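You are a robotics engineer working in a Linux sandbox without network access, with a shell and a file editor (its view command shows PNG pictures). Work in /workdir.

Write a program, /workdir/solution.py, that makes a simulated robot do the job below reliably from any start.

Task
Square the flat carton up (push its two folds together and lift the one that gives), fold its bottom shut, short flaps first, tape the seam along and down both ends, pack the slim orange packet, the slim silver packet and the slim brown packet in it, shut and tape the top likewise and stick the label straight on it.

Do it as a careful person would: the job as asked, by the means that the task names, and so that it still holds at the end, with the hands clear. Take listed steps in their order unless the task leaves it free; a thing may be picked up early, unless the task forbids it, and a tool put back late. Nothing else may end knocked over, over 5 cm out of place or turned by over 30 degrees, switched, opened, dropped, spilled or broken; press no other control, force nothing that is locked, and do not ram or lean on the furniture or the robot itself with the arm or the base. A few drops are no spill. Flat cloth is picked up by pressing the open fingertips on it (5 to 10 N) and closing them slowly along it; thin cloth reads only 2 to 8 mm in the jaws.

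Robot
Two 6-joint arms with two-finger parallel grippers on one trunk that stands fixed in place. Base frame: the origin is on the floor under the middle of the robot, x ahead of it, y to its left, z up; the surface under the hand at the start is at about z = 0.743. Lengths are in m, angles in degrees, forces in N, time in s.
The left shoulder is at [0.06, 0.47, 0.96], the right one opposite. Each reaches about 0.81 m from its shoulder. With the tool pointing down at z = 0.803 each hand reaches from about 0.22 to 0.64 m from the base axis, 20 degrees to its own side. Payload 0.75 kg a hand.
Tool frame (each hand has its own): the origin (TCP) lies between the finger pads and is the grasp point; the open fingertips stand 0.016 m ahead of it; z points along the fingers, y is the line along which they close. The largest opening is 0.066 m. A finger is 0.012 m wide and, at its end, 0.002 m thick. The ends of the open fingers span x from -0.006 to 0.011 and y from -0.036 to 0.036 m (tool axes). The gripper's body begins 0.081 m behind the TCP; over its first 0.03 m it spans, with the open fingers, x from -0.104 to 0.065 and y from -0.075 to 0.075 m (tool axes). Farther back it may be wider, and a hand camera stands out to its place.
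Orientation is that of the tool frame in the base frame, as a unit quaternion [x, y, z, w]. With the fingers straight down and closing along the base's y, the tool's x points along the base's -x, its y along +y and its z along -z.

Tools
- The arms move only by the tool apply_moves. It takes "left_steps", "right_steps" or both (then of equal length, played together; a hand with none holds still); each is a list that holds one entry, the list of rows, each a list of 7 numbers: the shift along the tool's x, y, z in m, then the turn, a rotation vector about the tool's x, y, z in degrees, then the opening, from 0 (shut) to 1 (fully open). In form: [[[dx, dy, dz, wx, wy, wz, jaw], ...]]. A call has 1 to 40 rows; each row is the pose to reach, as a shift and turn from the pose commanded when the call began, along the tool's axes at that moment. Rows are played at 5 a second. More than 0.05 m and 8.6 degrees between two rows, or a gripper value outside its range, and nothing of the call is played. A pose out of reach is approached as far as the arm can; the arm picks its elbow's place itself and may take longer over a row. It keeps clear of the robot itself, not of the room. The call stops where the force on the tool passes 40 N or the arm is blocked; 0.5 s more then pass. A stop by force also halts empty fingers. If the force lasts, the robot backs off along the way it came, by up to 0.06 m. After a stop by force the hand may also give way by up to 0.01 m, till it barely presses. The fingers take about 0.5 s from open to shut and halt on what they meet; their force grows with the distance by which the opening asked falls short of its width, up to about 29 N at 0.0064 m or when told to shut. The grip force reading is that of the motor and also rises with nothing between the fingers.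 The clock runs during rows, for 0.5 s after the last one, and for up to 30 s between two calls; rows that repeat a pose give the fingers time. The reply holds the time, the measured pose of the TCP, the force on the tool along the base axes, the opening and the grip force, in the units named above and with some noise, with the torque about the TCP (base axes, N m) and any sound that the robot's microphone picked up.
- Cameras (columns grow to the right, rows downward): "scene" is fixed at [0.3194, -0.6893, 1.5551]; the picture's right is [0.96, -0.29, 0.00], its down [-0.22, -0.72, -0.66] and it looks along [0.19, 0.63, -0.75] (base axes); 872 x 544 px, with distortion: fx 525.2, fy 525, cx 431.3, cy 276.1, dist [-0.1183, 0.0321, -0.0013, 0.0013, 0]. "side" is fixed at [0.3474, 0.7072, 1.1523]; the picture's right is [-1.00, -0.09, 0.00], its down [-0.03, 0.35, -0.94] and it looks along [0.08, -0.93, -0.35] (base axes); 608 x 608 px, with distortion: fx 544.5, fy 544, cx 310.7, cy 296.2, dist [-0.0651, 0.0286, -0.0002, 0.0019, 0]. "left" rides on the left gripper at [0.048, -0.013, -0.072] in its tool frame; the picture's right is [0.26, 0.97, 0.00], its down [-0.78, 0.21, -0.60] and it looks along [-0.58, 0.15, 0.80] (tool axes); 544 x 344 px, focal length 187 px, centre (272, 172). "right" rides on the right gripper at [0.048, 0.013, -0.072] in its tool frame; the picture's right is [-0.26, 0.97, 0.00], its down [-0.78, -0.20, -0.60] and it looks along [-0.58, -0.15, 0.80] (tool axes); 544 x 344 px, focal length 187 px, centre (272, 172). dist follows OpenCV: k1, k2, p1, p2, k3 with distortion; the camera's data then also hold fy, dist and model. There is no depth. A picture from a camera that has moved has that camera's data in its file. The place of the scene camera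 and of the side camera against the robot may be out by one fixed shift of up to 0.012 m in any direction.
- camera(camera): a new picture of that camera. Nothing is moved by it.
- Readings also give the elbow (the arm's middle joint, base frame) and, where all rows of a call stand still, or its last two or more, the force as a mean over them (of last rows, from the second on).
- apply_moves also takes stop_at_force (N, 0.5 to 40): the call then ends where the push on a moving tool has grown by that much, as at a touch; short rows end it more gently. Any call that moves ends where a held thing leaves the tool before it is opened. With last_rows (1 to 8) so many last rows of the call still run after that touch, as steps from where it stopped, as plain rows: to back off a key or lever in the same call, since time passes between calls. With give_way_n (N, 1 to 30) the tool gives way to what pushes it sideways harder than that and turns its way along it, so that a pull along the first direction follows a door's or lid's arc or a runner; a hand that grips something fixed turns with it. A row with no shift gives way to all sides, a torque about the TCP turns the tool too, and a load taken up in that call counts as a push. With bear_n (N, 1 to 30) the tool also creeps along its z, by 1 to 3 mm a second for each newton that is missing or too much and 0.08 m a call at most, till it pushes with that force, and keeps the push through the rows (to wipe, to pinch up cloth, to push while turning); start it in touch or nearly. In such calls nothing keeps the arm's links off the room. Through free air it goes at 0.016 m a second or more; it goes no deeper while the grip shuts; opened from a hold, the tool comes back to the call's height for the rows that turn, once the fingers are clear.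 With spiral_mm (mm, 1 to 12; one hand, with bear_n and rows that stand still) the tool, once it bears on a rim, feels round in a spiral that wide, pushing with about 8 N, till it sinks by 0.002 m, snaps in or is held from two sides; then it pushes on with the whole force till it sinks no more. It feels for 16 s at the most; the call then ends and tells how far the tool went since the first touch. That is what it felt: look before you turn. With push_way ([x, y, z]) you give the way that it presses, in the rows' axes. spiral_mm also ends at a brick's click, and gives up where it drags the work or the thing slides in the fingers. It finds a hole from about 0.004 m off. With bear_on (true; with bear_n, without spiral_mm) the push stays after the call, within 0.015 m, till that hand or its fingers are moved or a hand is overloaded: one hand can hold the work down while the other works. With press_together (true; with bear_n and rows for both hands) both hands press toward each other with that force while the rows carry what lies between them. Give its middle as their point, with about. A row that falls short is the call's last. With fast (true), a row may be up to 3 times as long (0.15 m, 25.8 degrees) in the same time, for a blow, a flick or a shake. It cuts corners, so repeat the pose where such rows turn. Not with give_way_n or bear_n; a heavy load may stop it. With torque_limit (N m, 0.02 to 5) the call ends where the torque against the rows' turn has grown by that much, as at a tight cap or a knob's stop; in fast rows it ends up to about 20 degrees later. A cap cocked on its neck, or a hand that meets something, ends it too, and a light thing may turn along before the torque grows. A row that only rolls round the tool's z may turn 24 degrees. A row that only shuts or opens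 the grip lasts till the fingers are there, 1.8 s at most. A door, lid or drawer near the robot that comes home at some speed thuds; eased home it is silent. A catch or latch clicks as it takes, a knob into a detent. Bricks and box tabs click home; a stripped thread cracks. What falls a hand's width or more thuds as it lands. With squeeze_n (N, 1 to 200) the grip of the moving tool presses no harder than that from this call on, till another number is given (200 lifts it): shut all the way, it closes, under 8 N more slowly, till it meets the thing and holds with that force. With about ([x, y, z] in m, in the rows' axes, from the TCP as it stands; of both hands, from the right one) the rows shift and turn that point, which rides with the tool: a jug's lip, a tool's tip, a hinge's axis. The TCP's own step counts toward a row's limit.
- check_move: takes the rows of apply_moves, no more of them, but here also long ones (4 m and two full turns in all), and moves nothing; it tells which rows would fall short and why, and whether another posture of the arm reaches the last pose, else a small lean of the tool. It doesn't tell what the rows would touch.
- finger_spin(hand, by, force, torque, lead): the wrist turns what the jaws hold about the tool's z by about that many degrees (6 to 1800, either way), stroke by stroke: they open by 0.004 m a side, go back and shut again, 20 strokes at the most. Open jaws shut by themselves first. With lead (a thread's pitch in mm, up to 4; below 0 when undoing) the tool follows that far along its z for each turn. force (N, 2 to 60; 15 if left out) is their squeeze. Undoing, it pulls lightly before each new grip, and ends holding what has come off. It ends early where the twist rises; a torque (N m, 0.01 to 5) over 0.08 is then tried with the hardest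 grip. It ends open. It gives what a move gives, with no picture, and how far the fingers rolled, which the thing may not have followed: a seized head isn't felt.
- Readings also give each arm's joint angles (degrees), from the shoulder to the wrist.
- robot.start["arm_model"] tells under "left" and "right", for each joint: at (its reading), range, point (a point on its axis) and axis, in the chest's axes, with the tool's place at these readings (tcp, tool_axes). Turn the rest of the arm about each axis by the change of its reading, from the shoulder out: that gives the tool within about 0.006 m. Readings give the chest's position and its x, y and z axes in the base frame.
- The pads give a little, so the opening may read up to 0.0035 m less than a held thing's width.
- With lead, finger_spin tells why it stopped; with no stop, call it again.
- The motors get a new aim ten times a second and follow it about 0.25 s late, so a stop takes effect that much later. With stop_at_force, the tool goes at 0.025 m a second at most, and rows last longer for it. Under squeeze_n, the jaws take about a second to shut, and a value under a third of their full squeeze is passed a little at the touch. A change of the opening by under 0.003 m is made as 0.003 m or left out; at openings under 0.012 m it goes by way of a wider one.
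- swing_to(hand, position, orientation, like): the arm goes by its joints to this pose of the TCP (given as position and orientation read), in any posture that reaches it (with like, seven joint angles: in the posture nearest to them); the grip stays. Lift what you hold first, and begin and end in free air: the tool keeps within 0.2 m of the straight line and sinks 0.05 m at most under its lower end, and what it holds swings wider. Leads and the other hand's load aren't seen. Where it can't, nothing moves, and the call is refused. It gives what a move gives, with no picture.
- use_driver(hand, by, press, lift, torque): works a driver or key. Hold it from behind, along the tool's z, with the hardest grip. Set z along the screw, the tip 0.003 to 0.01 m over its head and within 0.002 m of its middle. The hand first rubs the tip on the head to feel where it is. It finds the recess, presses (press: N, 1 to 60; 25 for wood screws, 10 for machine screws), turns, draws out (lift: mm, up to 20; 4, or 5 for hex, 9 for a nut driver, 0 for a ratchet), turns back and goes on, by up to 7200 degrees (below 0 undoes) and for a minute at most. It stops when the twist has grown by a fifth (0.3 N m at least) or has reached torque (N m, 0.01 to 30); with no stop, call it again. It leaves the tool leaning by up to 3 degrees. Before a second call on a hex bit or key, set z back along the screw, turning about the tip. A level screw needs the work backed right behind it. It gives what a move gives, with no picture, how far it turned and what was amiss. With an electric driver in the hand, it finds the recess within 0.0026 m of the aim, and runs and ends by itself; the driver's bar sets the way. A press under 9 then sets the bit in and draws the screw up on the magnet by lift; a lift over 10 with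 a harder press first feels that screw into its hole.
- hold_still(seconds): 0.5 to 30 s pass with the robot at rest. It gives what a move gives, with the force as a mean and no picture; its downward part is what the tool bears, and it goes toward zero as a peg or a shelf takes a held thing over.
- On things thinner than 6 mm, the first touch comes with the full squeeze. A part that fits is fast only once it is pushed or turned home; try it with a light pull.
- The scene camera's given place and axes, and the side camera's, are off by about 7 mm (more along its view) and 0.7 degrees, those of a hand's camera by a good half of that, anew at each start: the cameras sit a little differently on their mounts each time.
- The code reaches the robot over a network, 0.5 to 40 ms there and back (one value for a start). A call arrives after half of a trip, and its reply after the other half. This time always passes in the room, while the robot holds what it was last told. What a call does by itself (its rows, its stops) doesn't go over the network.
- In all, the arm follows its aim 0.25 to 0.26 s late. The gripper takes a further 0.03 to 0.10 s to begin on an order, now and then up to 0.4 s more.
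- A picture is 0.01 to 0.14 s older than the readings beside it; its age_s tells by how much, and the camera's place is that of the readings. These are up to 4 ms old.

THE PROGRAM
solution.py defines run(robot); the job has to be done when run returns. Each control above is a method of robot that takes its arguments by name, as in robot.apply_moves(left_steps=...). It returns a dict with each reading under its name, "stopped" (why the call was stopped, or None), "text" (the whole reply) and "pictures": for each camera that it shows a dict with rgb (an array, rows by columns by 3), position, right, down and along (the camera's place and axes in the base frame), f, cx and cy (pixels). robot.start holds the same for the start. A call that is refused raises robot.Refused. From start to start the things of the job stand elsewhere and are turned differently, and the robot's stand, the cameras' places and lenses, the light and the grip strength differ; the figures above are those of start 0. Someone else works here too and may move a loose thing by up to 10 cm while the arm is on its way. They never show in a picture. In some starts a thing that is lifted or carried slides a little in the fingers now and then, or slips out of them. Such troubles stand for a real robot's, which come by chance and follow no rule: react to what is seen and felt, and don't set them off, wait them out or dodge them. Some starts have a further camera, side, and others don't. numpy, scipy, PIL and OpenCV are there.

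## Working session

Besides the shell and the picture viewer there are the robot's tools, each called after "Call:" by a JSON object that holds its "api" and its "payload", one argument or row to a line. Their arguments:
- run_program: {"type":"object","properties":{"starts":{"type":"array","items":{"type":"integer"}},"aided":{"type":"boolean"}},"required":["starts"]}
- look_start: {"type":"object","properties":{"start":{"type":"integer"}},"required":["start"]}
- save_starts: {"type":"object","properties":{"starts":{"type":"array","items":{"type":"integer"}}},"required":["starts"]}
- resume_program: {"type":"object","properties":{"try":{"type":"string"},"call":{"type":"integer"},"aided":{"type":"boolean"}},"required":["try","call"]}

Start 0 reads:
time_s: 0.0
left_position: [0.324, 0.142, 0.9894]
left_orientation: [0.001, 1.0, 0.009, -0.007]
left_wrist_force: [0.0, -0.3, 0.3]
left_ft_torque: [-0.03, 0.0, 0.01]
left_gripper_width: 0.066
left_gripper_force: 0.0
left_joint angles: [51.1, 13.8, 0.0, 85.4, 0.1, 82.1, 51.0]
left_elbow: [0.141, 0.3691, 1.2371]
right_position: [0.3278, -0.1316, 1.028]
right_orientation: [-0.001, 1.0, -0.009, -0.006]
right_wrist_force: [0.1, 0.5, -0.5]
right_ft_torque: [-0.01, -0.02, -0.02]
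right_gripper_width: 0.066
right_gripper_force: 0.2
right_joint angles: [51.7, 15.2, 0.0, 76.0, 0.0, 90.1, 51.5]
right_elbow: [0.1439, -0.363, 1.2343]
chest position: [0.0, 0.0, 0.9599]
chest axes: [[1.0, -0.0005, 0.0], [0.0005, 1.0, 0.0], [0.0, 0.0, 1.0]]
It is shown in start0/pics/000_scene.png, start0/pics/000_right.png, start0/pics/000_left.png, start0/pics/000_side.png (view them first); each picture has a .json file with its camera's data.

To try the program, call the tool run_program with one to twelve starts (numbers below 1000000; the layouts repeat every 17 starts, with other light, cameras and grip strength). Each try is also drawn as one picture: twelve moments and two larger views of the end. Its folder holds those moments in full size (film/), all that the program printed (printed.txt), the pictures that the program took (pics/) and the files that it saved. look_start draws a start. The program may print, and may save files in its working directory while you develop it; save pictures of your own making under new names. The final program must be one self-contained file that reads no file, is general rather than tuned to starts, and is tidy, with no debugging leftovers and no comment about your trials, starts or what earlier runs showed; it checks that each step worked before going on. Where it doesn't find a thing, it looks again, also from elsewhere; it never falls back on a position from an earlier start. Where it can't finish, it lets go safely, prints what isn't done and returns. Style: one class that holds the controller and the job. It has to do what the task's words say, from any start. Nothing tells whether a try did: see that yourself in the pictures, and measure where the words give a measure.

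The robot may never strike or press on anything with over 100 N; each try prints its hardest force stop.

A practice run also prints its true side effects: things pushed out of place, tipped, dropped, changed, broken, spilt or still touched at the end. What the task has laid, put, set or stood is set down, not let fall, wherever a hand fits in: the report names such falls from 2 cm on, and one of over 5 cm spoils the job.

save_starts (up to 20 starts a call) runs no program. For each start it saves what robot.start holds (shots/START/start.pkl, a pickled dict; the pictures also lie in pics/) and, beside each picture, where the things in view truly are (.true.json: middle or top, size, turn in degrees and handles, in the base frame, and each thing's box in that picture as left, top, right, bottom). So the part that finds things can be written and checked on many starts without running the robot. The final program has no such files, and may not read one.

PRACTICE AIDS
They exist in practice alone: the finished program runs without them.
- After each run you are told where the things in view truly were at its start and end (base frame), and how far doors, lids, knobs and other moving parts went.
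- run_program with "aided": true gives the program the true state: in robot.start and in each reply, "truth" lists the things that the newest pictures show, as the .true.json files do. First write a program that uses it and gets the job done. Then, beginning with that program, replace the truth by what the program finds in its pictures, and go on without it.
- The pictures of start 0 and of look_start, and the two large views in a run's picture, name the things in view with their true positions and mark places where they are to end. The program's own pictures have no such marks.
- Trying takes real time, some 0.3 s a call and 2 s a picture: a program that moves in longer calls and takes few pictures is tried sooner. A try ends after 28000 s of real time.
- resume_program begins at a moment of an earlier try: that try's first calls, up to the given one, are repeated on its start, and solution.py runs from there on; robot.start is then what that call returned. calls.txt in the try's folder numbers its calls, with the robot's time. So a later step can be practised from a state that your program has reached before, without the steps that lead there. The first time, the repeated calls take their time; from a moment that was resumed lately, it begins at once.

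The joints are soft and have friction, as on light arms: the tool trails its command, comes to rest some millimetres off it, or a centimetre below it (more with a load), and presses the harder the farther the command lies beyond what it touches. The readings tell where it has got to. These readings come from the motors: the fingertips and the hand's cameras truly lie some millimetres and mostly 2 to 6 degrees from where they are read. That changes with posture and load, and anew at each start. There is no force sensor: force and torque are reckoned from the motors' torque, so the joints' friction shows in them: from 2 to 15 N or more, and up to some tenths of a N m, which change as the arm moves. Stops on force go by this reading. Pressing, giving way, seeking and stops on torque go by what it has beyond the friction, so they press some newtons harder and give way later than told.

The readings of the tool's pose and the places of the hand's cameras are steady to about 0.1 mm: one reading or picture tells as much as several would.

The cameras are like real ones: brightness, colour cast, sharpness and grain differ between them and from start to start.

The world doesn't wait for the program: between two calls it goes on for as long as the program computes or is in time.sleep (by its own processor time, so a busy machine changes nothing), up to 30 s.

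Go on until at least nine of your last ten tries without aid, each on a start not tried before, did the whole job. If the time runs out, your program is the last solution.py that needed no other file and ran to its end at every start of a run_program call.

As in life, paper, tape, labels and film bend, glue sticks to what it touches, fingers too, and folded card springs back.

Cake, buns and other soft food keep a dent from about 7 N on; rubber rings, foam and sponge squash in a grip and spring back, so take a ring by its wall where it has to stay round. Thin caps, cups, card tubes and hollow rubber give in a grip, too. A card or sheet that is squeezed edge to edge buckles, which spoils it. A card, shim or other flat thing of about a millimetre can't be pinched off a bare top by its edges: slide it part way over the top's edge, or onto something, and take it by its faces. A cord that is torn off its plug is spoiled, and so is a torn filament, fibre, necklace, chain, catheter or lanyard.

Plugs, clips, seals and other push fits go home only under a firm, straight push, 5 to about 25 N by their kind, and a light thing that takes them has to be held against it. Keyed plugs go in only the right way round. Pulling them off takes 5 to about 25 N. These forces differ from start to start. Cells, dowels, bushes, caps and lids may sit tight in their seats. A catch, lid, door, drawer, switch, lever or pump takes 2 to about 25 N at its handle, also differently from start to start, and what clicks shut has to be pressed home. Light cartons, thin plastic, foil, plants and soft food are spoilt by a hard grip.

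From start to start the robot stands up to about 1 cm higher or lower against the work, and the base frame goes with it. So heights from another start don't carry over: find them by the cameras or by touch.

```bash
cd /workdir; ls -laR . | head -60; nproc; free -g; python3 --version
```

```text
.:
total 16
drwxr-xr-x  4 agent agent 4096 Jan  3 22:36 .
drwxr-xr-x 22 root  root  4096 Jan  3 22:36 ..
drwxr-xr-x  2 agent agent 4096 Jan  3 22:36 pics
drwxr-xr-x  3 agent agent 4096 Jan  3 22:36 start0

./pics:
total 8
drwxr-xr-x 2 agent agent 4096 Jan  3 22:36 .
drwxr-xr-x 4 agent agent 4096 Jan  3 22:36 ..

./start0:
total 12
drwxr-xr-x 3 agent agent 4096 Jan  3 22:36 .
drwxr-xr-x 4 agent agent 4096 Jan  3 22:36 ..
drwxr-xr-x 2 agent agent 4096 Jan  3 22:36 pics

./start0/pics:
total 1648
drwxr-xr-x 2 agent agent   4096 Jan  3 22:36 .
drwxr-xr-x 3 agent agent   4096 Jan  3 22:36 ..
-rw-r--r-- 1 agent agent    196 Jan  1  1970 000_left.json
-rw-r--r-- 1 agent agent 253241 Jan  1  1970 000_left.png
-rw-r--r-- 1 agent agent    199 Jan  1  1970 000_right.json
-rw-r--r-- 1 agent agent 230357 Jan  1  1970 000_right.png
-rw-r--r-- 1 agent agent    277 Jan  1  1970 000_scene.json
-rw-r--r-- 1 agent agent 593669 Jan  1  1970 000_scene.png
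-rw-r--r-- 1 agent agent    276 Jan  1  1970 000_side.json
-rw-r--r-- 1 agent agent 579762 Jan  1  1970 000_side.png
2
               total        used        free      shared  buff/cache   available
Mem:               3           0           3           0           0           3
Swap:              0           0           0
Python 3.13.15
```

View /workdir/start0/pics/000_scene.png

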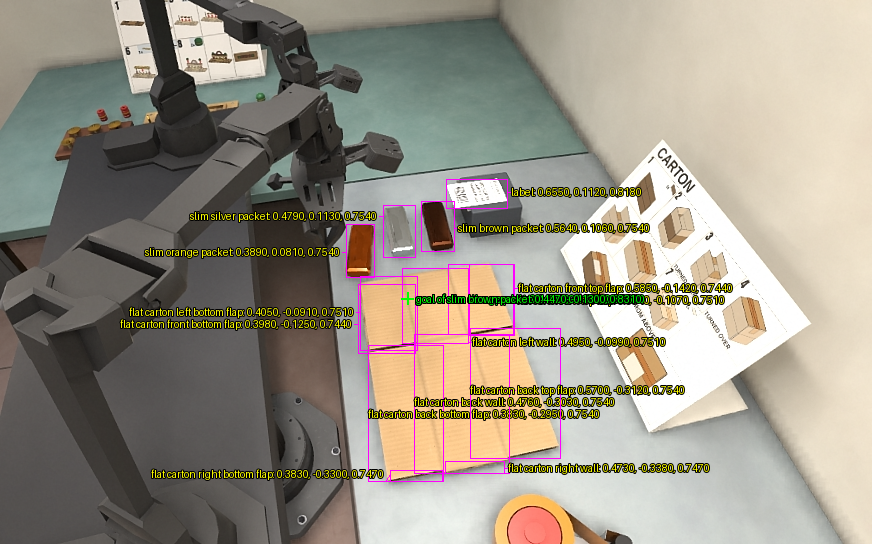

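View /workdir/start0/pics/000_side.png

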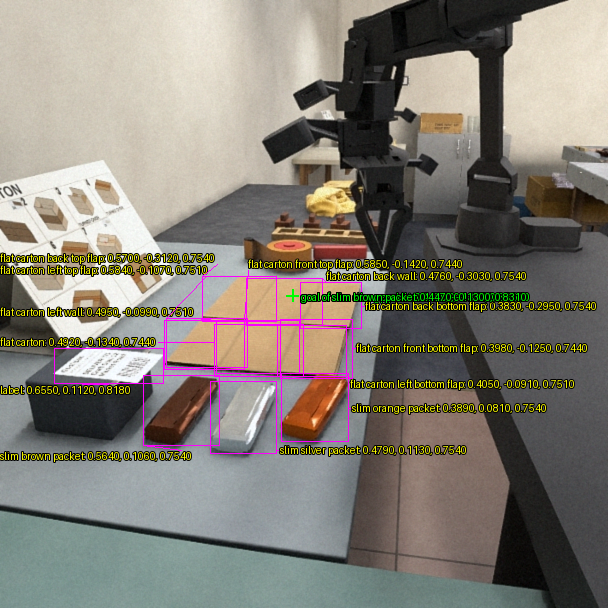

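View /workdir/start0/pics/000_left.png

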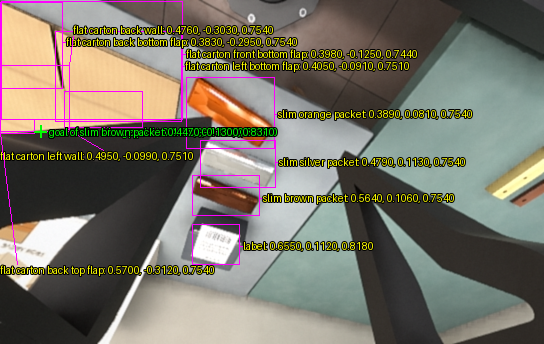

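View /workdir/start0/pics/000_right.png

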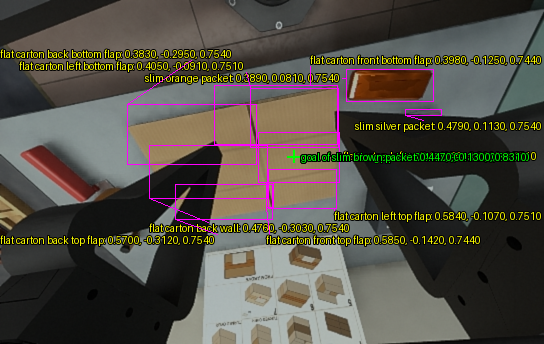

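Call:
{"api": "save_starts", "payload": {
  "starts": [0,1,2,3,4,5,6,7,8,9,10,11,12,13,14,15,16]
}}

```text
shots/0: start.pkl, pics/000_scene.true.json, pics/000_right.true.json, pics/000_left.true.json, pics/000_side.true.json
shots/1: start.pkl, pics/000_scene.true.json, pics/000_right.true.json, pics/000_left.true.json, pics/000_side.true.json
shots/2: start.pkl, pics/000_scene.true.json, pics/000_right.true.json, pics/000_left.true.json, pics/000_side.true.json
shots/3: start.pkl, pics/000_scene.true.json, pics/000_right.true.json, pics/000_left.true.json, pics/000_side.true.json
shots/4: start.pkl, pics/000_scene.true.json, pics/000_right.true.json, pics/000_left.true.json, pics/000_side.true.json
shots/5: start.pkl, pics/000_scene.true.json, pics/000_right.true.json, pics/000_left.true.json, pics/000_side.true.json
shots/6: start.pkl, pics/000_scene.true.json, pics/000_right.true.json, pics/000_left.true.json, pics/000_side.true.json
shots/7: start.pkl, pics/000_scene.true.json, pics/000_right.true.json, pics/000_left.true.json, pics/000_side.true.json
shots/8: start.pkl, pics/000_scene.true.json, pics/000_right.true.json, pics/000_left.true.json, pics/000_side.true.json
shots/9: start.pkl, pics/000_scene.true.json, pics/000_right.true.json, pics/000_left.true.json, pics/000_side.true.json
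shots/10: start.pkl, pics/000_scene.true.json, pics/000_right.true.json, pics/000_left.true.json, pics/000_side.true.json
shots/11: start.pkl, pics/000_scene.true.json, pics/000_right.true.json, pics/000_left.true.json, pics/000_side.true.json
shots/12: start.pkl, pics/000_scene.true.json, pics/000_right.true.json, pics/000_left.true.json, pics/000_side.true.json
shots/13: start.pkl, pics/000_scene.true.json, pics/000_right.true.json, pics/000_left.true.json, pics/000_side.true.json
shots/14: start.pkl, pics/000_scene.true.json, pics/000_right.true.json, pics/000_left.true.json, pics/000_side.true.json
shots/15: start.pkl, pics/000_scene.true.json, pics/000_right.true.json, pics/000_left.true.json, pics/000_side.true.json
shots/16: start.pkl, pics/000_scene.true.json, pics/000_right.true.json, pics/000_left.true.json, pics/000_side.true.json
```

```bash
cd /workdir; cat start0/pics/*.json; pip list 2>/dev/null
```

```text
{"position": [0.2769, 0.1276, 1.0626], "right": [-0.2548, 0.9668, 0.02], "down": [0.7849, 0.1947, 0.5883], "along": [0.5649, 0.1656, -0.8084], "f": 186.7, "cx": 272.0, "cy": 172.0, "age_s": 0.035}{"position": [0.2796, -0.1176, 1.1003], "right": [0.2529, 0.9673, -0.0212], "down": [0.7841, -0.192, 0.5902], "along": [0.5668, -0.1659, -0.807], "f": 186.7, "cx": 272.0, "cy": 172.0, "age_s": 0.031}{"position": [0.3194, -0.6893, 1.5551], "right": [0.9557, -0.2943, 0.0], "down": [-0.2219, -0.7206, -0.6569], "along": [0.1934, 0.6278, -0.754], "f": 525.2, "cx": 431.3, "cy": 276.1, "fy": 525.0, "dist": [-0.1183, 0.0321, -0.0013, 0.0013, 0], "model": "radial", "age_s": 0.074}{"position": [0.3474, 0.7072, 1.1523], "right": [-0.9963, -0.0854, 0.0], "down": [-0.0299, 0.3492, -0.9366], "along": [0.08, -0.9331, -0.3505], "f": 544.5, "cx": 310.7, "cy": 296.2, "fy": 544.0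, "dist": [-0.0651, 0.0286, -0.0002, 0.0019, 0], "model": "radial", "age_s": 0.083}
```

```bash
cd /workdir; ls shots/0 shots/0/pics; cat shots/0/pics/000_scene.true.json; echo; cat shots/0/pics/000_side.true.json; python3 -c "
import pickle
s=pickle.load(open('shots/0/start.pkl','rb'))
for k,v in s.items():
    if k=='pictures':
        for c,p in v.items():
            print(c,{kk:(vv if kk!='rgb' else vv.shape) for kk,vv in p.items()})
    else: print(k,repr(v))
"; python3 -c "
import numpy,scipy,cv2,PIL; print(numpy.__version__,scipy.__version__,cv2.__version__,PIL.__version__)
try:
    import matplotlib; print('mpl')
except Exception as e: print(e)
try:
    import mujoco; print('mj')
except Exception as e: print(e)
"; which gcc g++ cc
```

```text
shots/0:
pics
start.pkl

shots/0/pics:
000_left.json
000_left.png
000_left.true.json
000_right.json
000_right.png
000_right.true.json
000_scene.json
000_scene.png
000_scene.true.json
000_side.json
000_side.png
000_side.true.json
{"time_s": 0.0, "things": [{"name": "flat carton", "centre": [0.492, -0.134, 0.744], "size": [0.24, 0.101, 0.004], "yaw": -95.0, "tilt": 0, "foot_top_z": [0.743, 0.746]}, {"name": "slim orange packet", "centre": [0.389, 0.081, 0.754], "size": [0.136, 0.053, 0.023], "yaw": -105.0, "tilt": 0, "foot_top_z": [0.743, 0.766], "box": [346, 224, 374, 277]}, {"name": "flat carton inside", "top": [0.447, -0.13, 0.831], "size": [0.228, 0.158], "yaw": -95.0}, {"name": "slim silver packet", "centre": [0.479, 0.113, 0.754], "size": [0.136, 0.053, 0.023], "yaw": -95.0, "tilt": 0, "foot_top_z": [0.743, 0.766], "box": [383, 205, 415, 257]}, {"name": "slim brown packet", "centre": [0.564, 0.106, 0.754], "size": [0.136, 0.053, 0.023], "yaw": -97.0, "tilt": 0, "foot_top_z": [0.743, 0.766], "box": [421, 201, 454, 251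]}, {"name": "label", "centre": [0.655, 0.112, 0.818], "size": [0.076, 0.114, 0.0], "yaw": -95.0, "tilt": 0, "foot_top_z": [0.817, 0.819], "box": [446, 179, 507, 208]}, {"name": "flat carton left bottom flap", "centre": [0.405, -0.091, 0.751], "handles": [[0.368, -0.115, 0.752]], "moves": "turns", "axis": [-0.09, -1.0, 0.03], "pivot": [0.448, -0.095, 0.751], "now": 0.0, "shut_open": [90.0, 0.0], "box": [360, 276, 417, 350]}, {"name": "flat carton front bottom flap", "centre": [0.398, -0.125, 0.744], "handles": [[0.367, -0.083, 0.744]], "moves": "turns", "axis": [0.09, 1.0, 0.0], "pivot": [0.441, -0.129, 0.744], "now": 0.0, "shut_open": [90.0, 0.0], "box": [358, 284, 415, 353]}, {"name": "flat carton back bottom flap", "centre": [0.383, -0.295, 0.754], "handles": [[0.345, -0.33, 0.754]], "moves": "turns", "axis": [-0.09, -1.0, 0.0], "pivot": [0.426, -0.299, 0.754], "now": 0.0, "shut_open": [90.0, 0.0], "box": [368, 345, 443, 481]}, {"name": "flat carton left wall", "centre": [0.495, -0.099, 0.751], "moves": "turns", "axis": [-1.0, 0.09, 0.0], "pivot": [0.487, -0.184, 0.753], "now": 2.0, "shut_open": [90.0, 0.0], "box": [402, 268, 468, 343]}, {"name": "flat carton right bottom flap", "centre": [0.383, -0.33, 0.747], "handles": [[0.351, -0.3, 0.746]], "moves": "turns", "axis": [0.09, 1.0, -0.03], "pivot": [0.426, -0.334, 0.747], "now": -0.0, "shut_open": [90.0, 0.0], "box": [390, 470, 442, 481]}, {"name": "flat carton back wall", "centre": [0.476, -0.303, 0.754], "moves": "turns", "axis": [-1.0, 0.09, 0.0], "pivot": [0.465, -0.423, 0.752], "now": 178.0, "shut_open": [90.0, 0.0], "box": [414, 334, 509, 473]}, {"name": "flat carton left top flap", "centre": [0.584, -0.107, 0.751], "handles": [[0.619, -0.11, 0.751]], "moves": "turns", "axis": [0.09, 1.0, -0.03], "pivot": [0.541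, -0.103, 0.751], "now": 0.0, "shut_open": [90.0, 0.0], "box": [448, 264, 513, 334]}, {"name": "flat carton right wall", "centre": [0.473, -0.338, 0.747], "moves": "turns", "axis": [-1.0, 0.09, 0.0], "pivot": [0.481, -0.253, 0.746], "now": 2.0, "shut_open": [90.0, 0.0], "box": [445, 461, 504, 473]}, {"name": "flat carton front top flap", "centre": [0.585, -0.142, 0.744], "handles": [[0.62, -0.146, 0.744]], "moves": "turns", "axis": [-0.09, -1.0, 0.0], "pivot": [0.542, -0.139, 0.744], "now": 0.0, "shut_open": [90.0, 0.0], "box": [469, 264, 514, 335]}, {"name": "flat carton back top flap", "centre": [0.57, -0.312, 0.754], "handles": [[0.604, -0.315, 0.754]], "moves": "turns", "axis": [0.09, 1.0, 0.0], "pivot": [0.527, -0.308, 0.754], "now": 0.0, "shut_open": [90.0, 0.0], "box": [470, 328, 560, 458]}]}
{"time_s": 0.0, "things": [{"name": "flat carton", "centre": [0.492, -0.134, 0.744], "size": [0.24, 0.101, 0.004], "yaw": -95.0, "tilt": 0, "foot_top_z": [0.743, 0.746], "box": [214, 324, 303, 376]}, {"name": "slim orange packet", "centre": [0.389, 0.081, 0.754], "size": [0.136, 0.053, 0.023], "yaw": -105.0, "tilt": 0, "foot_top_z": [0.743, 0.766], "box": [281, 373, 348, 441]}, {"name": "flat carton inside", "top": [0.447, -0.13, 0.831], "size": [0.228, 0.158], "yaw": -95.0}, {"name": "slim silver packet", "centre": [0.479, 0.113, 0.754], "size": [0.136, 0.053, 0.023], "yaw": -95.0, "tilt": 0, "foot_top_z": [0.743, 0.766], "box": [210, 381, 276, 453]}, {"name": "slim brown packet", "centre": [0.564, 0.106, 0.754], "size": [0.136, 0.053, 0.023], "yaw": -97.0, "tilt": 0, "foot_top_z": [0.743, 0.766], "box": [143, 375, 219, 445]}, {"name": "label", "centre": [0.655, 0.112, 0.818], "size": [0.076, 0.114, 0.0], "yaw": -95.0, "tilt": 0, "foot_top_z": [0.817, 0.819], "box": [54, 348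, 163, 383]}, {"name": "flat carton left bottom flap", "centre": [0.405, -0.091, 0.751], "handles": [[0.368, -0.115, 0.752]], "moves": "turns", "axis": [-0.09, -1.0, 0.03], "pivot": [0.448, -0.095, 0.751], "now": 0.0, "shut_open": [90.0, 0.0], "box": [277, 325, 346, 376]}, {"name": "flat carton front bottom flap", "centre": [0.398, -0.125, 0.744], "handles": [[0.367, -0.083, 0.744]], "moves": "turns", "axis": [0.09, 1.0, 0.0], "pivot": [0.441, -0.129, 0.744], "now": 0.0, "shut_open": [90.0, 0.0], "box": [280, 319, 352, 378]}, {"name": "flat carton back bottom flap", "centre": [0.383, -0.295, 0.754], "handles": [[0.345, -0.33, 0.754]], "moves": "turns", "axis": [-0.09, -1.0, 0.0], "pivot": [0.426, -0.299, 0.754], "now": 0.0, "shut_open": [90.0, 0.0], "box": [300, 282, 361, 328]}, {"name": "flat carton left wall", "centre": [0.495, -0.099, 0.751], "moves": "turns", "axis": [-1.0, 0.09, 0.0], "pivot": [0.487, -0.184, 0.753], "now": 2.0, "shut_open": [90.0, 0.0], "box": [216, 320, 299, 373]}, {"name": "flat carton right bottom flap", "centre": [0.383, -0.33, 0.747], "handles": [[0.351, -0.3, 0.746]], "moves": "turns", "axis": [0.09, 1.0, -0.03], "pivot": [0.426, -0.334, 0.747], "now": -0.0, "shut_open": [90.0, 0.0]}, {"name": "flat carton back wall", "centre": [0.476, -0.303, 0.754], "moves": "turns", "axis": [-1.0, 0.09, 0.0], "pivot": [0.465, -0.423, 0.752], "now": 178.0, "shut_open": [90.0, 0.0], "box": [246, 278, 322, 325]}, {"name": "flat carton left top flap", "centre": [0.584, -0.107, 0.751], "handles": [[0.619, -0.11, 0.751]], "moves": "turns", "axis": [0.09, 1.0, -0.03], "pivot": [0.541, -0.103, 0.751], "now": 0.0, "shut_open": [90.0, 0.0], "box": [166, 318, 247, 367]}, {"name": "flat carton right wall", "centre": [0.473, -0.338, 0.747], "moves": "turns", "axis": [-1.0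, 0.09, 0.0], "pivot": [0.481, -0.253, 0.746], "now": 2.0, "shut_open": [90.0, 0.0]}, {"name": "flat carton front top flap", "centre": [0.585, -0.142, 0.744], "handles": [[0.62, -0.146, 0.744]], "moves": "turns", "axis": [-0.09, -1.0, 0.0], "pivot": [0.542, -0.139, 0.744], "now": 0.0, "shut_open": [90.0, 0.0], "box": [164, 320, 244, 369]}, {"name": "flat carton back top flap", "centre": [0.57, -0.312, 0.754], "handles": [[0.604, -0.315, 0.754]], "moves": "turns", "axis": [0.09, 1.0, 0.0], "pivot": [0.527, -0.308, 0.754], "now": 0.0, "shut_open": [90.0, 0.0], "box": [202, 276, 276, 321]}]}stopped None
text 'time_s: 0.0\nleft_position: [0.324, 0.142, 0.9894]\nleft_orientation: [0.001, 1.0, 0.009, -0.007]\nleft_wrist_force: [0.0, -0.3, 0.3]\nleft_ft_torque: [-0.03, 0.0, 0.01]\nleft_gripper_width: 0.066\nleft_gripper_force: 0.0\nleft_joint angles: [51.1, 13.8, 0.0, 85.4, 0.1, 82.1, 51.0]\nleft_elbow: [0.141, 0.3691, 1.2371]\nright_position: [0.3278, -0.1316, 1.028]\nright_orientation: [-0.001, 1.0, -0.009, -0.006]\nright_wrist_force: [0.1, 0.5, -0.5]\nright_ft_torque: [-0.01, -0.02, -0.02]\nright_gripper_width: 0.066\nright_gripper_force: 0.2\nright_joint angles: [51.7, 15.2, 0.0, 76.0, 0.0, 90.1, 51.5]\nright_elbow: [0.1439, -0.363, 1.2343]\nchest position: [0.0, 0.0, 0.9599]\nchest axes: [[1.0, -0.0005, 0.0], [0.0005, 1.0, 0.0], [0.0, 0.0, 1.0]]'
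time_s 0.0
left_position [0.324, 0.142, 0.9894]
left_orientation [0.001, 1.0, 0.009, -0.007]
left_wrist_force [0.0, -0.3, 0.3]
left_ft_torque [-0.03, 0.0, 0.01]
left_gripper_width 0.066
left_gripper_force 0.0
left_joint angles [51.1, 13.8, 0.0, 85.4, 0.1, 82.1, 51.0]
left_elbow [0.141, 0.3691, 1.2371]
right_position [0.3278, -0.1316, 1.028]
right_orientation [-0.001, 1.0, -0.009, -0.006]
right_wrist_force [0.1, 0.5, -0.5]
right_ft_torque [-0.01, -0.02, -0.02]
right_gripper_width 0.066
right_gripper_force 0.2
right_joint angles [51.7, 15.2, 0.0, 76.0, 0.0, 90.1, 51.5]
right_elbow [0.1439, -0.363, 1.2343]
chest position [0.0, 0.0, 0.9599]
chest axes [[1.0, -0.0005, 0.0], [0.0005, 1.0, 0.0], [0.0, 0.0, 1.0]]
scene {'position': array([ 0.3194, -0.6893,  1.5551]), 'right': array([ 0.9557, -0.2943,  0.    ]), 'down': array([-0.2219, -0.7206, -0.6569]), 'along': array([ 0.1934,  0.6278, -0.754 ]), 'f': 525.2, 'cx': 431.3, 'cy': 276.1, 'fy': 525.0, 'dist': array([-0.1183,  0.0321, -0.0013,  0.0013,  0.    ]), 'model': 'radial', 'age_s': 0.074, 'rgb': (544, 872, 3)}
right {'position': array([ 0.2796, -0.1176,  1.1003]), 'right': array([ 0.2529,  0.9673, -0.0212]), 'down': array([ 0.7841, -0.192 ,  0.5902]), 'along': array([ 0.5668, -0.1659, -0.807 ]), 'f': 186.7, 'cx': 272.0, 'cy': 172.0, 'age_s': 0.031, 'rgb': (344, 544, 3)}
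left {'position': array([0.2769, 0.1276, 1.0626]), 'right': array([-0.2548,  0.9668,  0.02  ]), 'down': array([0.7849, 0.1947, 0.5883]), 'along': array([ 0.5649,  0.1656, -0.8084]), 'f': 186.7, 'cx': 272.0, 'cy': 172.0, 'age_s': 0.035, 'rgb': (344, 544, 3)}
side {'position': array([0.3474, 0.7072, 1.1523]), 'right': array([-0.9963, -0.0854,  0.    ]), 'down': array([-0.0299,  0.3492, -0.9366]), 'along': array([ 0.08  , -0.9331, -0.3505]), 'f': 544.5, 'cx': 310.7, 'cy': 296.2, 'fy': 544.0, 'dist': array([-0.0651,  0.0286, -0.0002,  0.0019,  0.    ]), 'model': 'radial', 'age_s': 0.083, 'rgb': (608, 608, 3)}
arm_model {'left': {'at': [51.12, 13.8, 0.0, 85.43, 0.06, 82.12, 50.98], 'range': [[-175.0, 175.0], [-104.0, 70.0], [0.0, 0.0], [2.0, 178.0], [-175.0, 175.0], [-105.0, 126.0], [-175.0, 175.0]], 'point': [[0.06, 0.47, -0.0481], [0.06, 0.47, 0.0], [0.06, 0.47, 0.0], [0.1412, 0.3693, 0.2771], [0.2651, 0.2156, 0.2451], [0.3271, 0.1387, 0.229], [0.3254, 0.1406, 0.1243]], 'axis': [[0.0, 0.0, -1.0], [0.7785, 0.6277, 0.0], [0.0, 0.0, 0.0], [0.7785, 0.6277, 0.0], [-0.6195, 0.7684, 0.1604], [0.7784, 0.6278, -0.001], [0.0155, -0.0177, 0.9997]], 'slides': [False, False, False, False, False, False, False], 'tcp': [0.324, 0.1423, 0.0293], 'tool_axes': [[-0.9999, 0.0013, 0.0148], [0.0016, 0.9998, 0.0176], [-0.0147, 0.0177, -0.9997]]}, 'right': {'at': [51.66, 15.19, 0.0, 75.99, -0.01, 90.1, 51.46], 'range': [[-175.0, 175.0], [-104.0, 70.0], [0.0, 0.0], [2.0, 178.0], [-175.0, 175.0], [-105.0, 126.0], [-175.0, 175.0]], 'point': [[0.06, -0.47, -0.048], [0.06, -0.47, 0.0], [0.06, -0.47, 0.0], [0.1444, -0.3633, 0.2739], [0.2684, -0.2064, 0.2698], [0.3304, -0.128, 0.2677], [0.329, -0.1298, 0.163]], 'axis': [[0.0, 0.0, 1.0], [-0.7844, 0.6203, 0.0], [0.0, 0.0, 0.0], [-0.7844, 0.6203, 0.0], [0.6201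, 0.7842, -0.0206], [-0.7844, 0.6203, -0.0003], [-0.0136, -0.0177, -0.9998]], 'slides': [False, False, False, False, False, False, False], 'tcp': [0.3278, -0.1315, 0.068], 'tool_axes': [[-0.9999, -0.0028, 0.0129], [-0.003, 0.9998, -0.0176], [-0.0128, -0.0177, -0.9998]]}}
2.3.5 1.16.1 4.12.0 12.3.0
No module named 'matplotlib'
mjwhich: no gcc in (/usr/local/sbin:/usr/local/bin:/usr/sbin:/usr/bin:/sbin:/bin)
which: no g++ in (/usr/local/sbin:/usr/local/bin:/usr/sbin:/usr/bin:/sbin:/bin)
which: no cc in (/usr/local/sbin:/usr/local/bin:/usr/sbin:/usr/bin:/sbin:/bin)
```

```bash
cd /workdir; python3 -c "
import mujoco; print(mujoco.__version__)"; mkdir -p dev v; cat > dev/montage.py <<'E'
import sys,cv2,numpy as np
def montage(files,out,cols=3,scale=1.0,labels=None):
    ims=[cv2.imread(f) if isinstance(f,str) else f for f in files]
    h=max(i.shape[0] for i in ims);w=max(i.shape[1] for i in ims)
    rows=(len(ims)+cols-1)//cols
    M=np.zeros((rows*h,cols*w,3),np.uint8)
    for k,i in enumerate(ims):
        M[k//cols*h:k//cols*h+i.shape[0],k%cols*w:k%cols*w+i.shape[1]]=i
    M=cv2.resize(M,None,fx=scale,fy=scale,interpolation=cv2.INTER_AREA if scale<1 else cv2.INTER_CUBIC)
    for k,f in enumerate(files):
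        t=labels[k] if labels else ('/'.join(f.split('/')[-3:]) if isinstance(f,str) else str(k))
        cv2.putText(M,t,(int(k%cols*w*scale)+4,int(k//cols*h*scale)+14),0,0.45,(0,255,255),1)
    cv2.imwrite(out,M)
if __name__=='__main__':
    montage(sys.argv[4:],sys.argv[1],int(sys.argv[2]),float(sys.argv[3]))
E
python3 dev/montage.py v/a.png 3 0.75 shots/{0,1,2,3,4,5,6,7,8}/pics/000_scene.png
python3 dev/montage.py v/b.png 3 0.75 shots/{9,10,11,12,13,14,15,16}/pics/000_scene.png
python3 - <<'E'
import json,glob
for s in range(17):
    T={}
    for f in glob.glob(f'/workdir/shots/{s}/pics/*.true.json'):
        for t in json.load(open(f))['things']: T[t['name']]=t
    print('--',s)
    for n,t in T.items():
        if 'flap' in n or 'wall' in n: continue
        print('  ',n,{k:v for k,v in t.items() if k not in('name','box')})
E
```

```text
3.10.0
-- 0
   flat carton {'centre': [0.492, -0.134, 0.744], 'size': [0.24, 0.101, 0.004], 'yaw': -95.0, 'tilt': 0, 'foot_top_z': [0.743, 0.746]}
   slim orange packet {'centre': [0.389, 0.081, 0.754], 'size': [0.136, 0.053, 0.023], 'yaw': -105.0, 'tilt': 0, 'foot_top_z': [0.743, 0.766]}
   flat carton inside {'top': [0.447, -0.13, 0.831], 'size': [0.228, 0.158], 'yaw': -95.0}
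   slim silver packet {'centre': [0.479, 0.113, 0.754], 'size': [0.136, 0.053, 0.023], 'yaw': -95.0, 'tilt': 0, 'foot_top_z': [0.743, 0.766]}
   slim brown packet {'centre': [0.564, 0.106, 0.754], 'size': [0.136, 0.053, 0.023], 'yaw': -97.0, 'tilt': 0, 'foot_top_z': [0.743, 0.766]}
   label {'centre': [0.655, 0.112, 0.818], 'size': [0.076, 0.114, 0.0], 'yaw': -95.0, 'tilt': 0, 'foot_top_z': [0.817, 0.819]}
-- 1
   flat carton {'centre': [0.483, -0.062, 0.735], 'size': [0.24, 0.101, 0.004], 'yaw': -71.0, 'tilt': 0, 'foot_top_z': [0.733, 0.736]}
   slim orange packet {'centre': [0.343, 0.146, 0.744], 'size': [0.136, 0.053, 0.023], 'yaw': -77.0, 'tilt': 0, 'foot_top_z': [0.733, 0.756]}
   flat carton inside {'top': [0.441, -0.076, 0.821], 'size': [0.228, 0.158], 'yaw': -71.0}
   slim silver packet {'centre': [0.423, 0.22, 0.744], 'size': [0.136, 0.053, 0.023], 'yaw': -80.0, 'tilt': 0, 'foot_top_z': [0.733, 0.756]}
   slim brown packet {'centre': [0.505, 0.226, 0.744], 'size': [0.136, 0.053, 0.023], 'yaw': -79.0, 'tilt': 0, 'foot_top_z': [0.733, 0.756]}
   label {'centre': [0.613, 0.261, 0.808], 'size': [0.076, 0.114, 0.0], 'yaw': -101.0, 'tilt': 0, 'foot_top_z': [0.807, 0.809]}
   label feeder {'centre': [0.639, 0.257, 0.77], 'size': [0.12, 0.118, 0.075], 'yaw': -101.0, 'tilt': 0, 'foot_top_z': [0.733, 0.808]}
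-- 2
   flat carton {'centre': [0.384, -0.075, 0.736], 'size': [0.24, 0.101, 0.004], 'yaw': -68.0, 'tilt': 0, 'foot_top_z': [0.734, 0.738]}
   slim orange packet {'centre': [0.34, 0.137, 0.746], 'size': [0.136, 0.053, 0.023], 'yaw': -22.0, 'tilt': 0, 'foot_top_z': [0.734, 0.757]}
   flat carton inside {'top': [0.343, -0.092, 0.823], 'size': [0.228, 0.158], 'yaw': -68.0}
   slim silver packet {'centre': [0.35, 0.3, 0.746], 'size': [0.136, 0.053, 0.023], 'yaw': 84.0, 'tilt': 0, 'foot_top_z': [0.734, 0.757]}
   slim brown packet {'centre': [0.492, 0.184, 0.746], 'size': [0.136, 0.053, 0.023], 'yaw': 74.0, 'tilt': 0, 'foot_top_z': [0.734, 0.757]}
   label {'centre': [0.63, 0.228, 0.809], 'size': [0.076, 0.114, 0.0], 'yaw': -118.0, 'tilt': 0, 'foot_top_z': [0.809, 0.81]}
-- 3
   flat carton {'centre': [0.499, -0.101, 0.746], 'size': [0.24, 0.101, 0.004], 'yaw': -105.0, 'tilt': 0, 'foot_top_z': [0.745, 0.748]}
   slim orange packet {'centre': [0.356, 0.145, 0.756], 'size': [0.136, 0.053, 0.023], 'yaw': -88.0, 'tilt': 0, 'foot_top_z': [0.745, 0.768]}
   flat carton inside {'top': [0.456, -0.089, 0.833], 'size': [0.228, 0.158], 'yaw': -105.0}
   slim silver packet {'centre': [0.44, 0.206, 0.756], 'size': [0.136, 0.053, 0.023], 'yaw': -87.0, 'tilt': 0, 'foot_top_z': [0.745, 0.768]}
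   slim brown packet {'centre': [0.55, 0.158, 0.756], 'size': [0.136, 0.053, 0.023], 'yaw': -91.0, 'tilt': 0, 'foot_top_z': [0.745, 0.768]}
   label {'centre': [0.641, 0.147, 0.82], 'size': [0.076, 0.114, 0.0], 'yaw': -94.0, 'tilt': 0, 'foot_top_z': [0.819, 0.821]}
   finger loop {'centre': [0.172, 0.724, 0.771], 'size': [0.19, 0.026, 0.053], 'yaw': 3.0, 'tilt': 0, 'foot_top_z': [0.745, 0.797]}
-- 4
   flat carton {'centre': [0.454, -0.016, 0.747], 'size': [0.24, 0.101, 0.004], 'yaw': -66.0, 'tilt': 0, 'foot_top_z': [0.745, 0.749]}
   slim orange packet {'centre': [0.348, 0.196, 0.757], 'size': [0.136, 0.053, 0.023], 'yaw': -87.0, 'tilt': 0, 'foot_top_z': [0.745, 0.768]}
   flat carton inside {'top': [0.413, -0.035, 0.834], 'size': [0.228, 0.158], 'yaw': -66.0}
   slim silver packet {'centre': [0.43, 0.217, 0.757], 'size': [0.136, 0.053, 0.023], 'yaw': -98.0, 'tilt': 0, 'foot_top_z': [0.745, 0.768]}
   slim brown packet {'centre': [0.553, 0.296, 0.757], 'size': [0.136, 0.053, 0.023], 'yaw': 82.0, 'tilt': 0, 'foot_top_z': [0.745, 0.768]}
   label {'centre': [0.658, 0.256, 0.82], 'size': [0.076, 0.114, 0.0], 'yaw': -78.0, 'tilt': 0, 'foot_top_z': [0.82, 0.821]}
-- 5
   flat carton {'centre': [0.457, -0.124, 0.745], 'size': [0.24, 0.101, 0.004], 'yaw': -85.0, 'tilt': 0, 'foot_top_z': [0.743, 0.747]}
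   slim orange packet {'centre': [0.35, 0.216, 0.755], 'size': [0.136, 0.053, 0.023], 'yaw': -79.0, 'tilt': 0, 'foot_top_z': [0.743, 0.766]}
   flat carton inside {'top': [0.413, -0.128, 0.832], 'size': [0.228, 0.158], 'yaw': -85.0}
   slim silver packet {'centre': [0.438, 0.185, 0.755], 'size': [0.136, 0.053, 0.023], 'yaw': -96.0, 'tilt': 0, 'foot_top_z': [0.743, 0.766]}
   slim brown packet {'centre': [0.529, 0.214, 0.755], 'size': [0.136, 0.053, 0.023], 'yaw': -84.0, 'tilt': 0, 'foot_top_z': [0.743, 0.766]}
   label {'centre': [0.615, 0.118, 0.818], 'size': [0.076, 0.114, 0.0], 'yaw': -95.0, 'tilt': 0, 'foot_top_z': [0.818, 0.819]}
   label feeder {'centre': [0.64, 0.116, 0.781], 'size': [0.12, 0.118, 0.075], 'yaw': -95.0, 'tilt': 0, 'foot_top_z': [0.743, 0.818]}
-- 6
   flat carton {'centre': [0.418, -0.152, 0.735], 'size': [0.24, 0.101, 0.004], 'yaw': -90.0, 'tilt': 0, 'foot_top_z': [0.733, 0.736]}
   slim orange packet {'centre': [0.304, 0.125, 0.744], 'size': [0.136, 0.053, 0.023], 'yaw': -91.0, 'tilt': 0, 'foot_top_z': [0.733, 0.756]}
   flat carton inside {'top': [0.373, -0.152, 0.821], 'size': [0.228, 0.158], 'yaw': -90.0}
   slim silver packet {'centre': [0.389, 0.121, 0.744], 'size': [0.136, 0.053, 0.023], 'yaw': -93.0, 'tilt': 0, 'foot_top_z': [0.733, 0.756]}
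   slim brown packet {'centre': [0.474, 0.117, 0.744], 'size': [0.136, 0.053, 0.023], 'yaw': -95.0, 'tilt': 0, 'foot_top_z': [0.733, 0.756]}
   label {'centre': [0.565, 0.128, 0.808], 'size': [0.076, 0.114, 0.0], 'yaw': -93.0, 'tilt': 0, 'foot_top_z': [0.807, 0.809]}
   label feeder {'centre': [0.591, 0.127, 0.77], 'size': [0.12, 0.118, 0.075], 'yaw': -93.0, 'tilt': 0, 'foot_top_z': [0.733, 0.808]}
-- 7
   flat carton {'centre': [0.422, 0.0, 0.732], 'size': [0.24, 0.101, 0.004], 'yaw': -101.0, 'tilt': 0, 'foot_top_z': [0.73, 0.734]}
   slim orange packet {'centre': [0.269, 0.298, 0.742], 'size': [0.136, 0.053, 0.023], 'yaw': 94.0, 'tilt': 0, 'foot_top_z': [0.73, 0.753]}
   flat carton inside {'top': [0.378, 0.008, 0.819], 'size': [0.228, 0.158], 'yaw': -101.0}
   slim silver packet {'centre': [0.362, 0.264, 0.742], 'size': [0.136, 0.053, 0.023], 'yaw': 89.0, 'tilt': 0, 'foot_top_z': [0.73, 0.753]}
   slim brown packet {'centre': [0.45, 0.232, 0.742], 'size': [0.136, 0.053, 0.023], 'yaw': -87.0, 'tilt': 0, 'foot_top_z': [0.73, 0.753]}
   label {'centre': [0.56, 0.212, 0.805], 'size': [0.076, 0.114, 0.0], 'yaw': -107.0, 'tilt': 0, 'foot_top_z': [0.805, 0.806]}
   label feeder {'centre': [0.585, 0.205, 0.768], 'size': [0.12, 0.118, 0.075], 'yaw': -107.0, 'tilt': 0, 'foot_top_z': [0.73, 0.805]}
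-- 8
   flat carton {'centre': [0.487, -0.068, 0.741], 'size': [0.24, 0.101, 0.004], 'yaw': -92.0, 'tilt': 0, 'foot_top_z': [0.739, 0.742]}
   slim orange packet {'centre': [0.384, 0.264, 0.75], 'size': [0.136, 0.053, 0.023], 'yaw': 113.0, 'tilt': 0, 'foot_top_z': [0.739, 0.762]}
   flat carton inside {'top': [0.443, -0.067, 0.827], 'size': [0.228, 0.158], 'yaw': -92.0}
   slim silver packet {'centre': [0.478, 0.184, 0.75], 'size': [0.136, 0.053, 0.023], 'yaw': -93.0, 'tilt': 0, 'foot_top_z': [0.739, 0.762]}
   slim brown packet {'centre': [0.554, 0.149, 0.75], 'size': [0.136, 0.053, 0.023], 'yaw': -89.0, 'tilt': 0, 'foot_top_z': [0.739, 0.762]}
   label {'centre': [0.691, 0.172, 0.814], 'size': [0.076, 0.114, 0.0], 'yaw': -122.0, 'tilt': 0, 'foot_top_z': [0.813, 0.815]}
   label feeder {'centre': [0.713, 0.158, 0.776], 'size': [0.12, 0.118, 0.075], 'yaw': -122.0, 'tilt': 0, 'foot_top_z': [0.739, 0.814]}
-- 9
   flat carton {'centre': [0.421, -0.06, 0.743], 'size': [0.24, 0.101, 0.004], 'yaw': -77.0, 'tilt': 0, 'foot_top_z': [0.741, 0.745]}
   slim orange packet {'centre': [0.27, 0.178, 0.753], 'size': [0.136, 0.053, 0.023], 'yaw': -89.0, 'tilt': 0, 'foot_top_z': [0.741, 0.764]}
   flat carton inside {'top': [0.377, -0.07, 0.83], 'size': [0.228, 0.158], 'yaw': -77.0}
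   slim silver packet {'centre': [0.358, 0.155, 0.753], 'size': [0.136, 0.053, 0.023], 'yaw': -100.0, 'tilt': 0, 'foot_top_z': [0.741, 0.764]}
   slim brown packet {'centre': [0.444, 0.211, 0.753], 'size': [0.136, 0.053, 0.023], 'yaw': -85.0, 'tilt': 0, 'foot_top_z': [0.741, 0.764]}
   label {'centre': [0.55, 0.215, 0.817], 'size': [0.076, 0.114, 0.0], 'yaw': -83.0, 'tilt': 0, 'foot_top_z': [0.816, 0.817]}
   label feeder {'centre': [0.576, 0.218, 0.779], 'size': [0.12, 0.118, 0.075], 'yaw': -83.0, 'tilt': 0, 'foot_top_z': [0.741, 0.816]}
-- 10
   flat carton {'centre': [0.413, 0.0, 0.746], 'size': [0.24, 0.101, 0.004], 'yaw': -82.0, 'tilt': 0, 'foot_top_z': [0.745, 0.748]}
   slim orange packet {'centre': [0.299, 0.311, 0.756], 'size': [0.136, 0.053, 0.023], 'yaw': 91.0, 'tilt': 0, 'foot_top_z': [0.745, 0.768]}
   flat carton inside {'top': [0.369, -0.006, 0.833], 'size': [0.228, 0.158], 'yaw': -82.0}
   slim silver packet {'centre': [0.405, 0.243, 0.756], 'size': [0.136, 0.053, 0.023], 'yaw': -92.0, 'tilt': 0, 'foot_top_z': [0.745, 0.768]}
   slim brown packet {'centre': [0.491, 0.248, 0.756], 'size': [0.136, 0.053, 0.023], 'yaw': -85.0, 'tilt': 0, 'foot_top_z': [0.745, 0.768]}
   label {'centre': [0.588, 0.278, 0.82], 'size': [0.076, 0.114, 0.0], 'yaw': -69.0, 'tilt': 0, 'foot_top_z': [0.819, 0.82]}
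-- 11
   flat carton {'centre': [0.347, -0.11, 0.732], 'size': [0.24, 0.101, 0.004], 'yaw': -88.0, 'tilt': 0, 'foot_top_z': [0.73, 0.734]}
   slim orange packet {'centre': [0.291, 0.182, 0.742], 'size': [0.136, 0.053, 0.023], 'yaw': 66.0, 'tilt': 0, 'foot_top_z': [0.73, 0.753]}
   flat carton inside {'top': [0.303, -0.111, 0.819], 'size': [0.228, 0.158], 'yaw': -88.0}
   slim silver packet {'centre': [0.393, 0.121, 0.742], 'size': [0.136, 0.053, 0.023], 'yaw': -99.0, 'tilt': 0, 'foot_top_z': [0.73, 0.753]}
   slim brown packet {'centre': [0.48, 0.125, 0.742], 'size': [0.136, 0.053, 0.023], 'yaw': -94.0, 'tilt': 0, 'foot_top_z': [0.73, 0.753]}
   label {'centre': [0.593, 0.176, 0.805], 'size': [0.076, 0.114, 0.0], 'yaw': -106.0, 'tilt': 0, 'foot_top_z': [0.805, 0.806]}
-- 12
   flat carton {'centre': [0.34, 0.001, 0.746], 'size': [0.24, 0.101, 0.004], 'yaw': -61.0, 'tilt': 0, 'foot_top_z': [0.744, 0.748]}
   slim orange packet {'centre': [0.266, 0.249, 0.756], 'size': [0.136, 0.053, 0.023], 'yaw': -81.0, 'tilt': 0, 'foot_top_z': [0.744, 0.767]}
   flat carton inside {'top': [0.301, -0.021, 0.833], 'size': [0.228, 0.158], 'yaw': -61.0}
   slim silver packet {'centre': [0.345, 0.26, 0.756], 'size': [0.136, 0.053, 0.023], 'yaw': -82.0, 'tilt': 0, 'foot_top_z': [0.744, 0.767]}
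   slim brown packet {'centre': [0.44, 0.254, 0.756], 'size': [0.136, 0.053, 0.023], 'yaw': -92.0, 'tilt': 0, 'foot_top_z': [0.744, 0.767]}
   label {'centre': [0.539, 0.266, 0.819], 'size': [0.076, 0.114, 0.0], 'yaw': -93.0, 'tilt': 0, 'foot_top_z': [0.819, 0.82]}
   label feeder {'centre': [0.565, 0.265, 0.782], 'size': [0.12, 0.118, 0.075], 'yaw': -93.0, 'tilt': 0, 'foot_top_z': [0.744, 0.819]}
-- 13
   flat carton {'centre': [0.467, -0.079, 0.739], 'size': [0.24, 0.101, 0.004], 'yaw': -74.0, 'tilt': 0, 'foot_top_z': [0.737, 0.741]}
   slim orange packet {'centre': [0.31, 0.198, 0.749], 'size': [0.136, 0.053, 0.023], 'yaw': -93.0, 'tilt': 0, 'foot_top_z': [0.737, 0.76]}
   flat carton inside {'top': [0.424, -0.091, 0.826], 'size': [0.228, 0.158], 'yaw': -74.0}
   slim silver packet {'centre': [0.403, 0.145, 0.749], 'size': [0.136, 0.053, 0.023], 'yaw': -92.0, 'tilt': 0, 'foot_top_z': [0.737, 0.76]}
   slim brown packet {'centre': [0.494, 0.213, 0.749], 'size': [0.136, 0.053, 0.023], 'yaw': -88.0, 'tilt': 0, 'foot_top_z': [0.737, 0.76]}
   label {'centre': [0.63, 0.18, 0.812], 'size': [0.076, 0.114, 0.0], 'yaw': -56.0, 'tilt': 0, 'foot_top_z': [0.812, 0.813]}
   label feeder {'centre': [0.651, 0.194, 0.775], 'size': [0.12, 0.118, 0.075], 'yaw': -56.0, 'tilt': 0, 'foot_top_z': [0.737, 0.812]}
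-- 14
   flat carton {'centre': [0.472, 0.228, 0.732], 'size': [0.24, 0.101, 0.004], 'yaw': -53.0, 'tilt': 0, 'foot_top_z': [0.731, 0.734]}
   slim orange packet {'centre': [0.23, 0.318, 0.742], 'size': [0.136, 0.053, 0.023], 'yaw': -48.0, 'tilt': 0, 'foot_top_z': [0.731, 0.754]}
   flat carton inside {'top': [0.437, 0.201, 0.819], 'size': [0.228, 0.158], 'yaw': -53.0}
   slim silver packet {'centre': [0.311, 0.372, 0.742], 'size': [0.136, 0.053, 0.023], 'yaw': 126.0, 'tilt': 0, 'foot_top_z': [0.731, 0.754]}
   slim brown packet {'centre': [0.369, 0.422, 0.742], 'size': [0.136, 0.053, 0.023], 'yaw': -49.0, 'tilt': 0, 'foot_top_z': [0.731, 0.754]}
   label {'centre': [0.439, 0.469, 0.806], 'size': [0.076, 0.114, 0.0], 'yaw': -48.0, 'tilt': 0, 'foot_top_z': [0.805, 0.806]}
   label feeder {'centre': [0.458, 0.486, 0.768], 'size': [0.12, 0.118, 0.075], 'yaw': -48.0, 'tilt': 0, 'foot_top_z': [0.731, 0.806]}
-- 15
   flat carton {'centre': [0.436, -0.034, 0.733], 'size': [0.24, 0.101, 0.004], 'yaw': -89.0, 'tilt': 0, 'foot_top_z': [0.731, 0.734]}
   slim orange packet {'centre': [0.339, 0.336, 0.742], 'size': [0.136, 0.053, 0.023], 'yaw': 85.0, 'tilt': 0, 'foot_top_z': [0.731, 0.754]}
   flat carton inside {'top': [0.392, -0.034, 0.819], 'size': [0.228, 0.158], 'yaw': -89.0}
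   slim silver packet {'centre': [0.407, 0.246, 0.742], 'size': [0.136, 0.053, 0.023], 'yaw': -99.0, 'tilt': 0, 'foot_top_z': [0.731, 0.754]}
   slim brown packet {'centre': [0.504, 0.266, 0.742], 'size': [0.136, 0.053, 0.023], 'yaw': -106.0, 'tilt': 0, 'foot_top_z': [0.731, 0.754]}
   label {'centre': [0.631, 0.202, 0.806], 'size': [0.076, 0.114, 0.0], 'yaw': -108.0, 'tilt': 0, 'foot_top_z': [0.805, 0.807]}
-- 16
   flat carton {'centre': [0.492, -0.123, 0.736], 'size': [0.24, 0.101, 0.004], 'yaw': -95.0, 'tilt': 0, 'foot_top_z': [0.735, 0.738]}
   slim orange packet {'centre': [0.395, 0.132, 0.746], 'size': [0.136, 0.053, 0.023], 'yaw': -93.0, 'tilt': 0, 'foot_top_z': [0.735, 0.758]}
   flat carton inside {'top': [0.448, -0.119, 0.823], 'size': [0.228, 0.158], 'yaw': -95.0}
   slim silver packet {'centre': [0.48, 0.124, 0.746], 'size': [0.136, 0.053, 0.023], 'yaw': -95.0, 'tilt': 0, 'foot_top_z': [0.735, 0.758]}
   slim brown packet {'centre': [0.563, 0.218, 0.746], 'size': [0.136, 0.053, 0.023], 'yaw': 84.0, 'tilt': 0, 'foot_top_z': [0.735, 0.758]}
   label {'centre': [0.655, 0.123, 0.81], 'size': [0.076, 0.114, 0.0], 'yaw': -95.0, 'tilt': 0, 'foot_top_z': [0.809, 0.81]}
```

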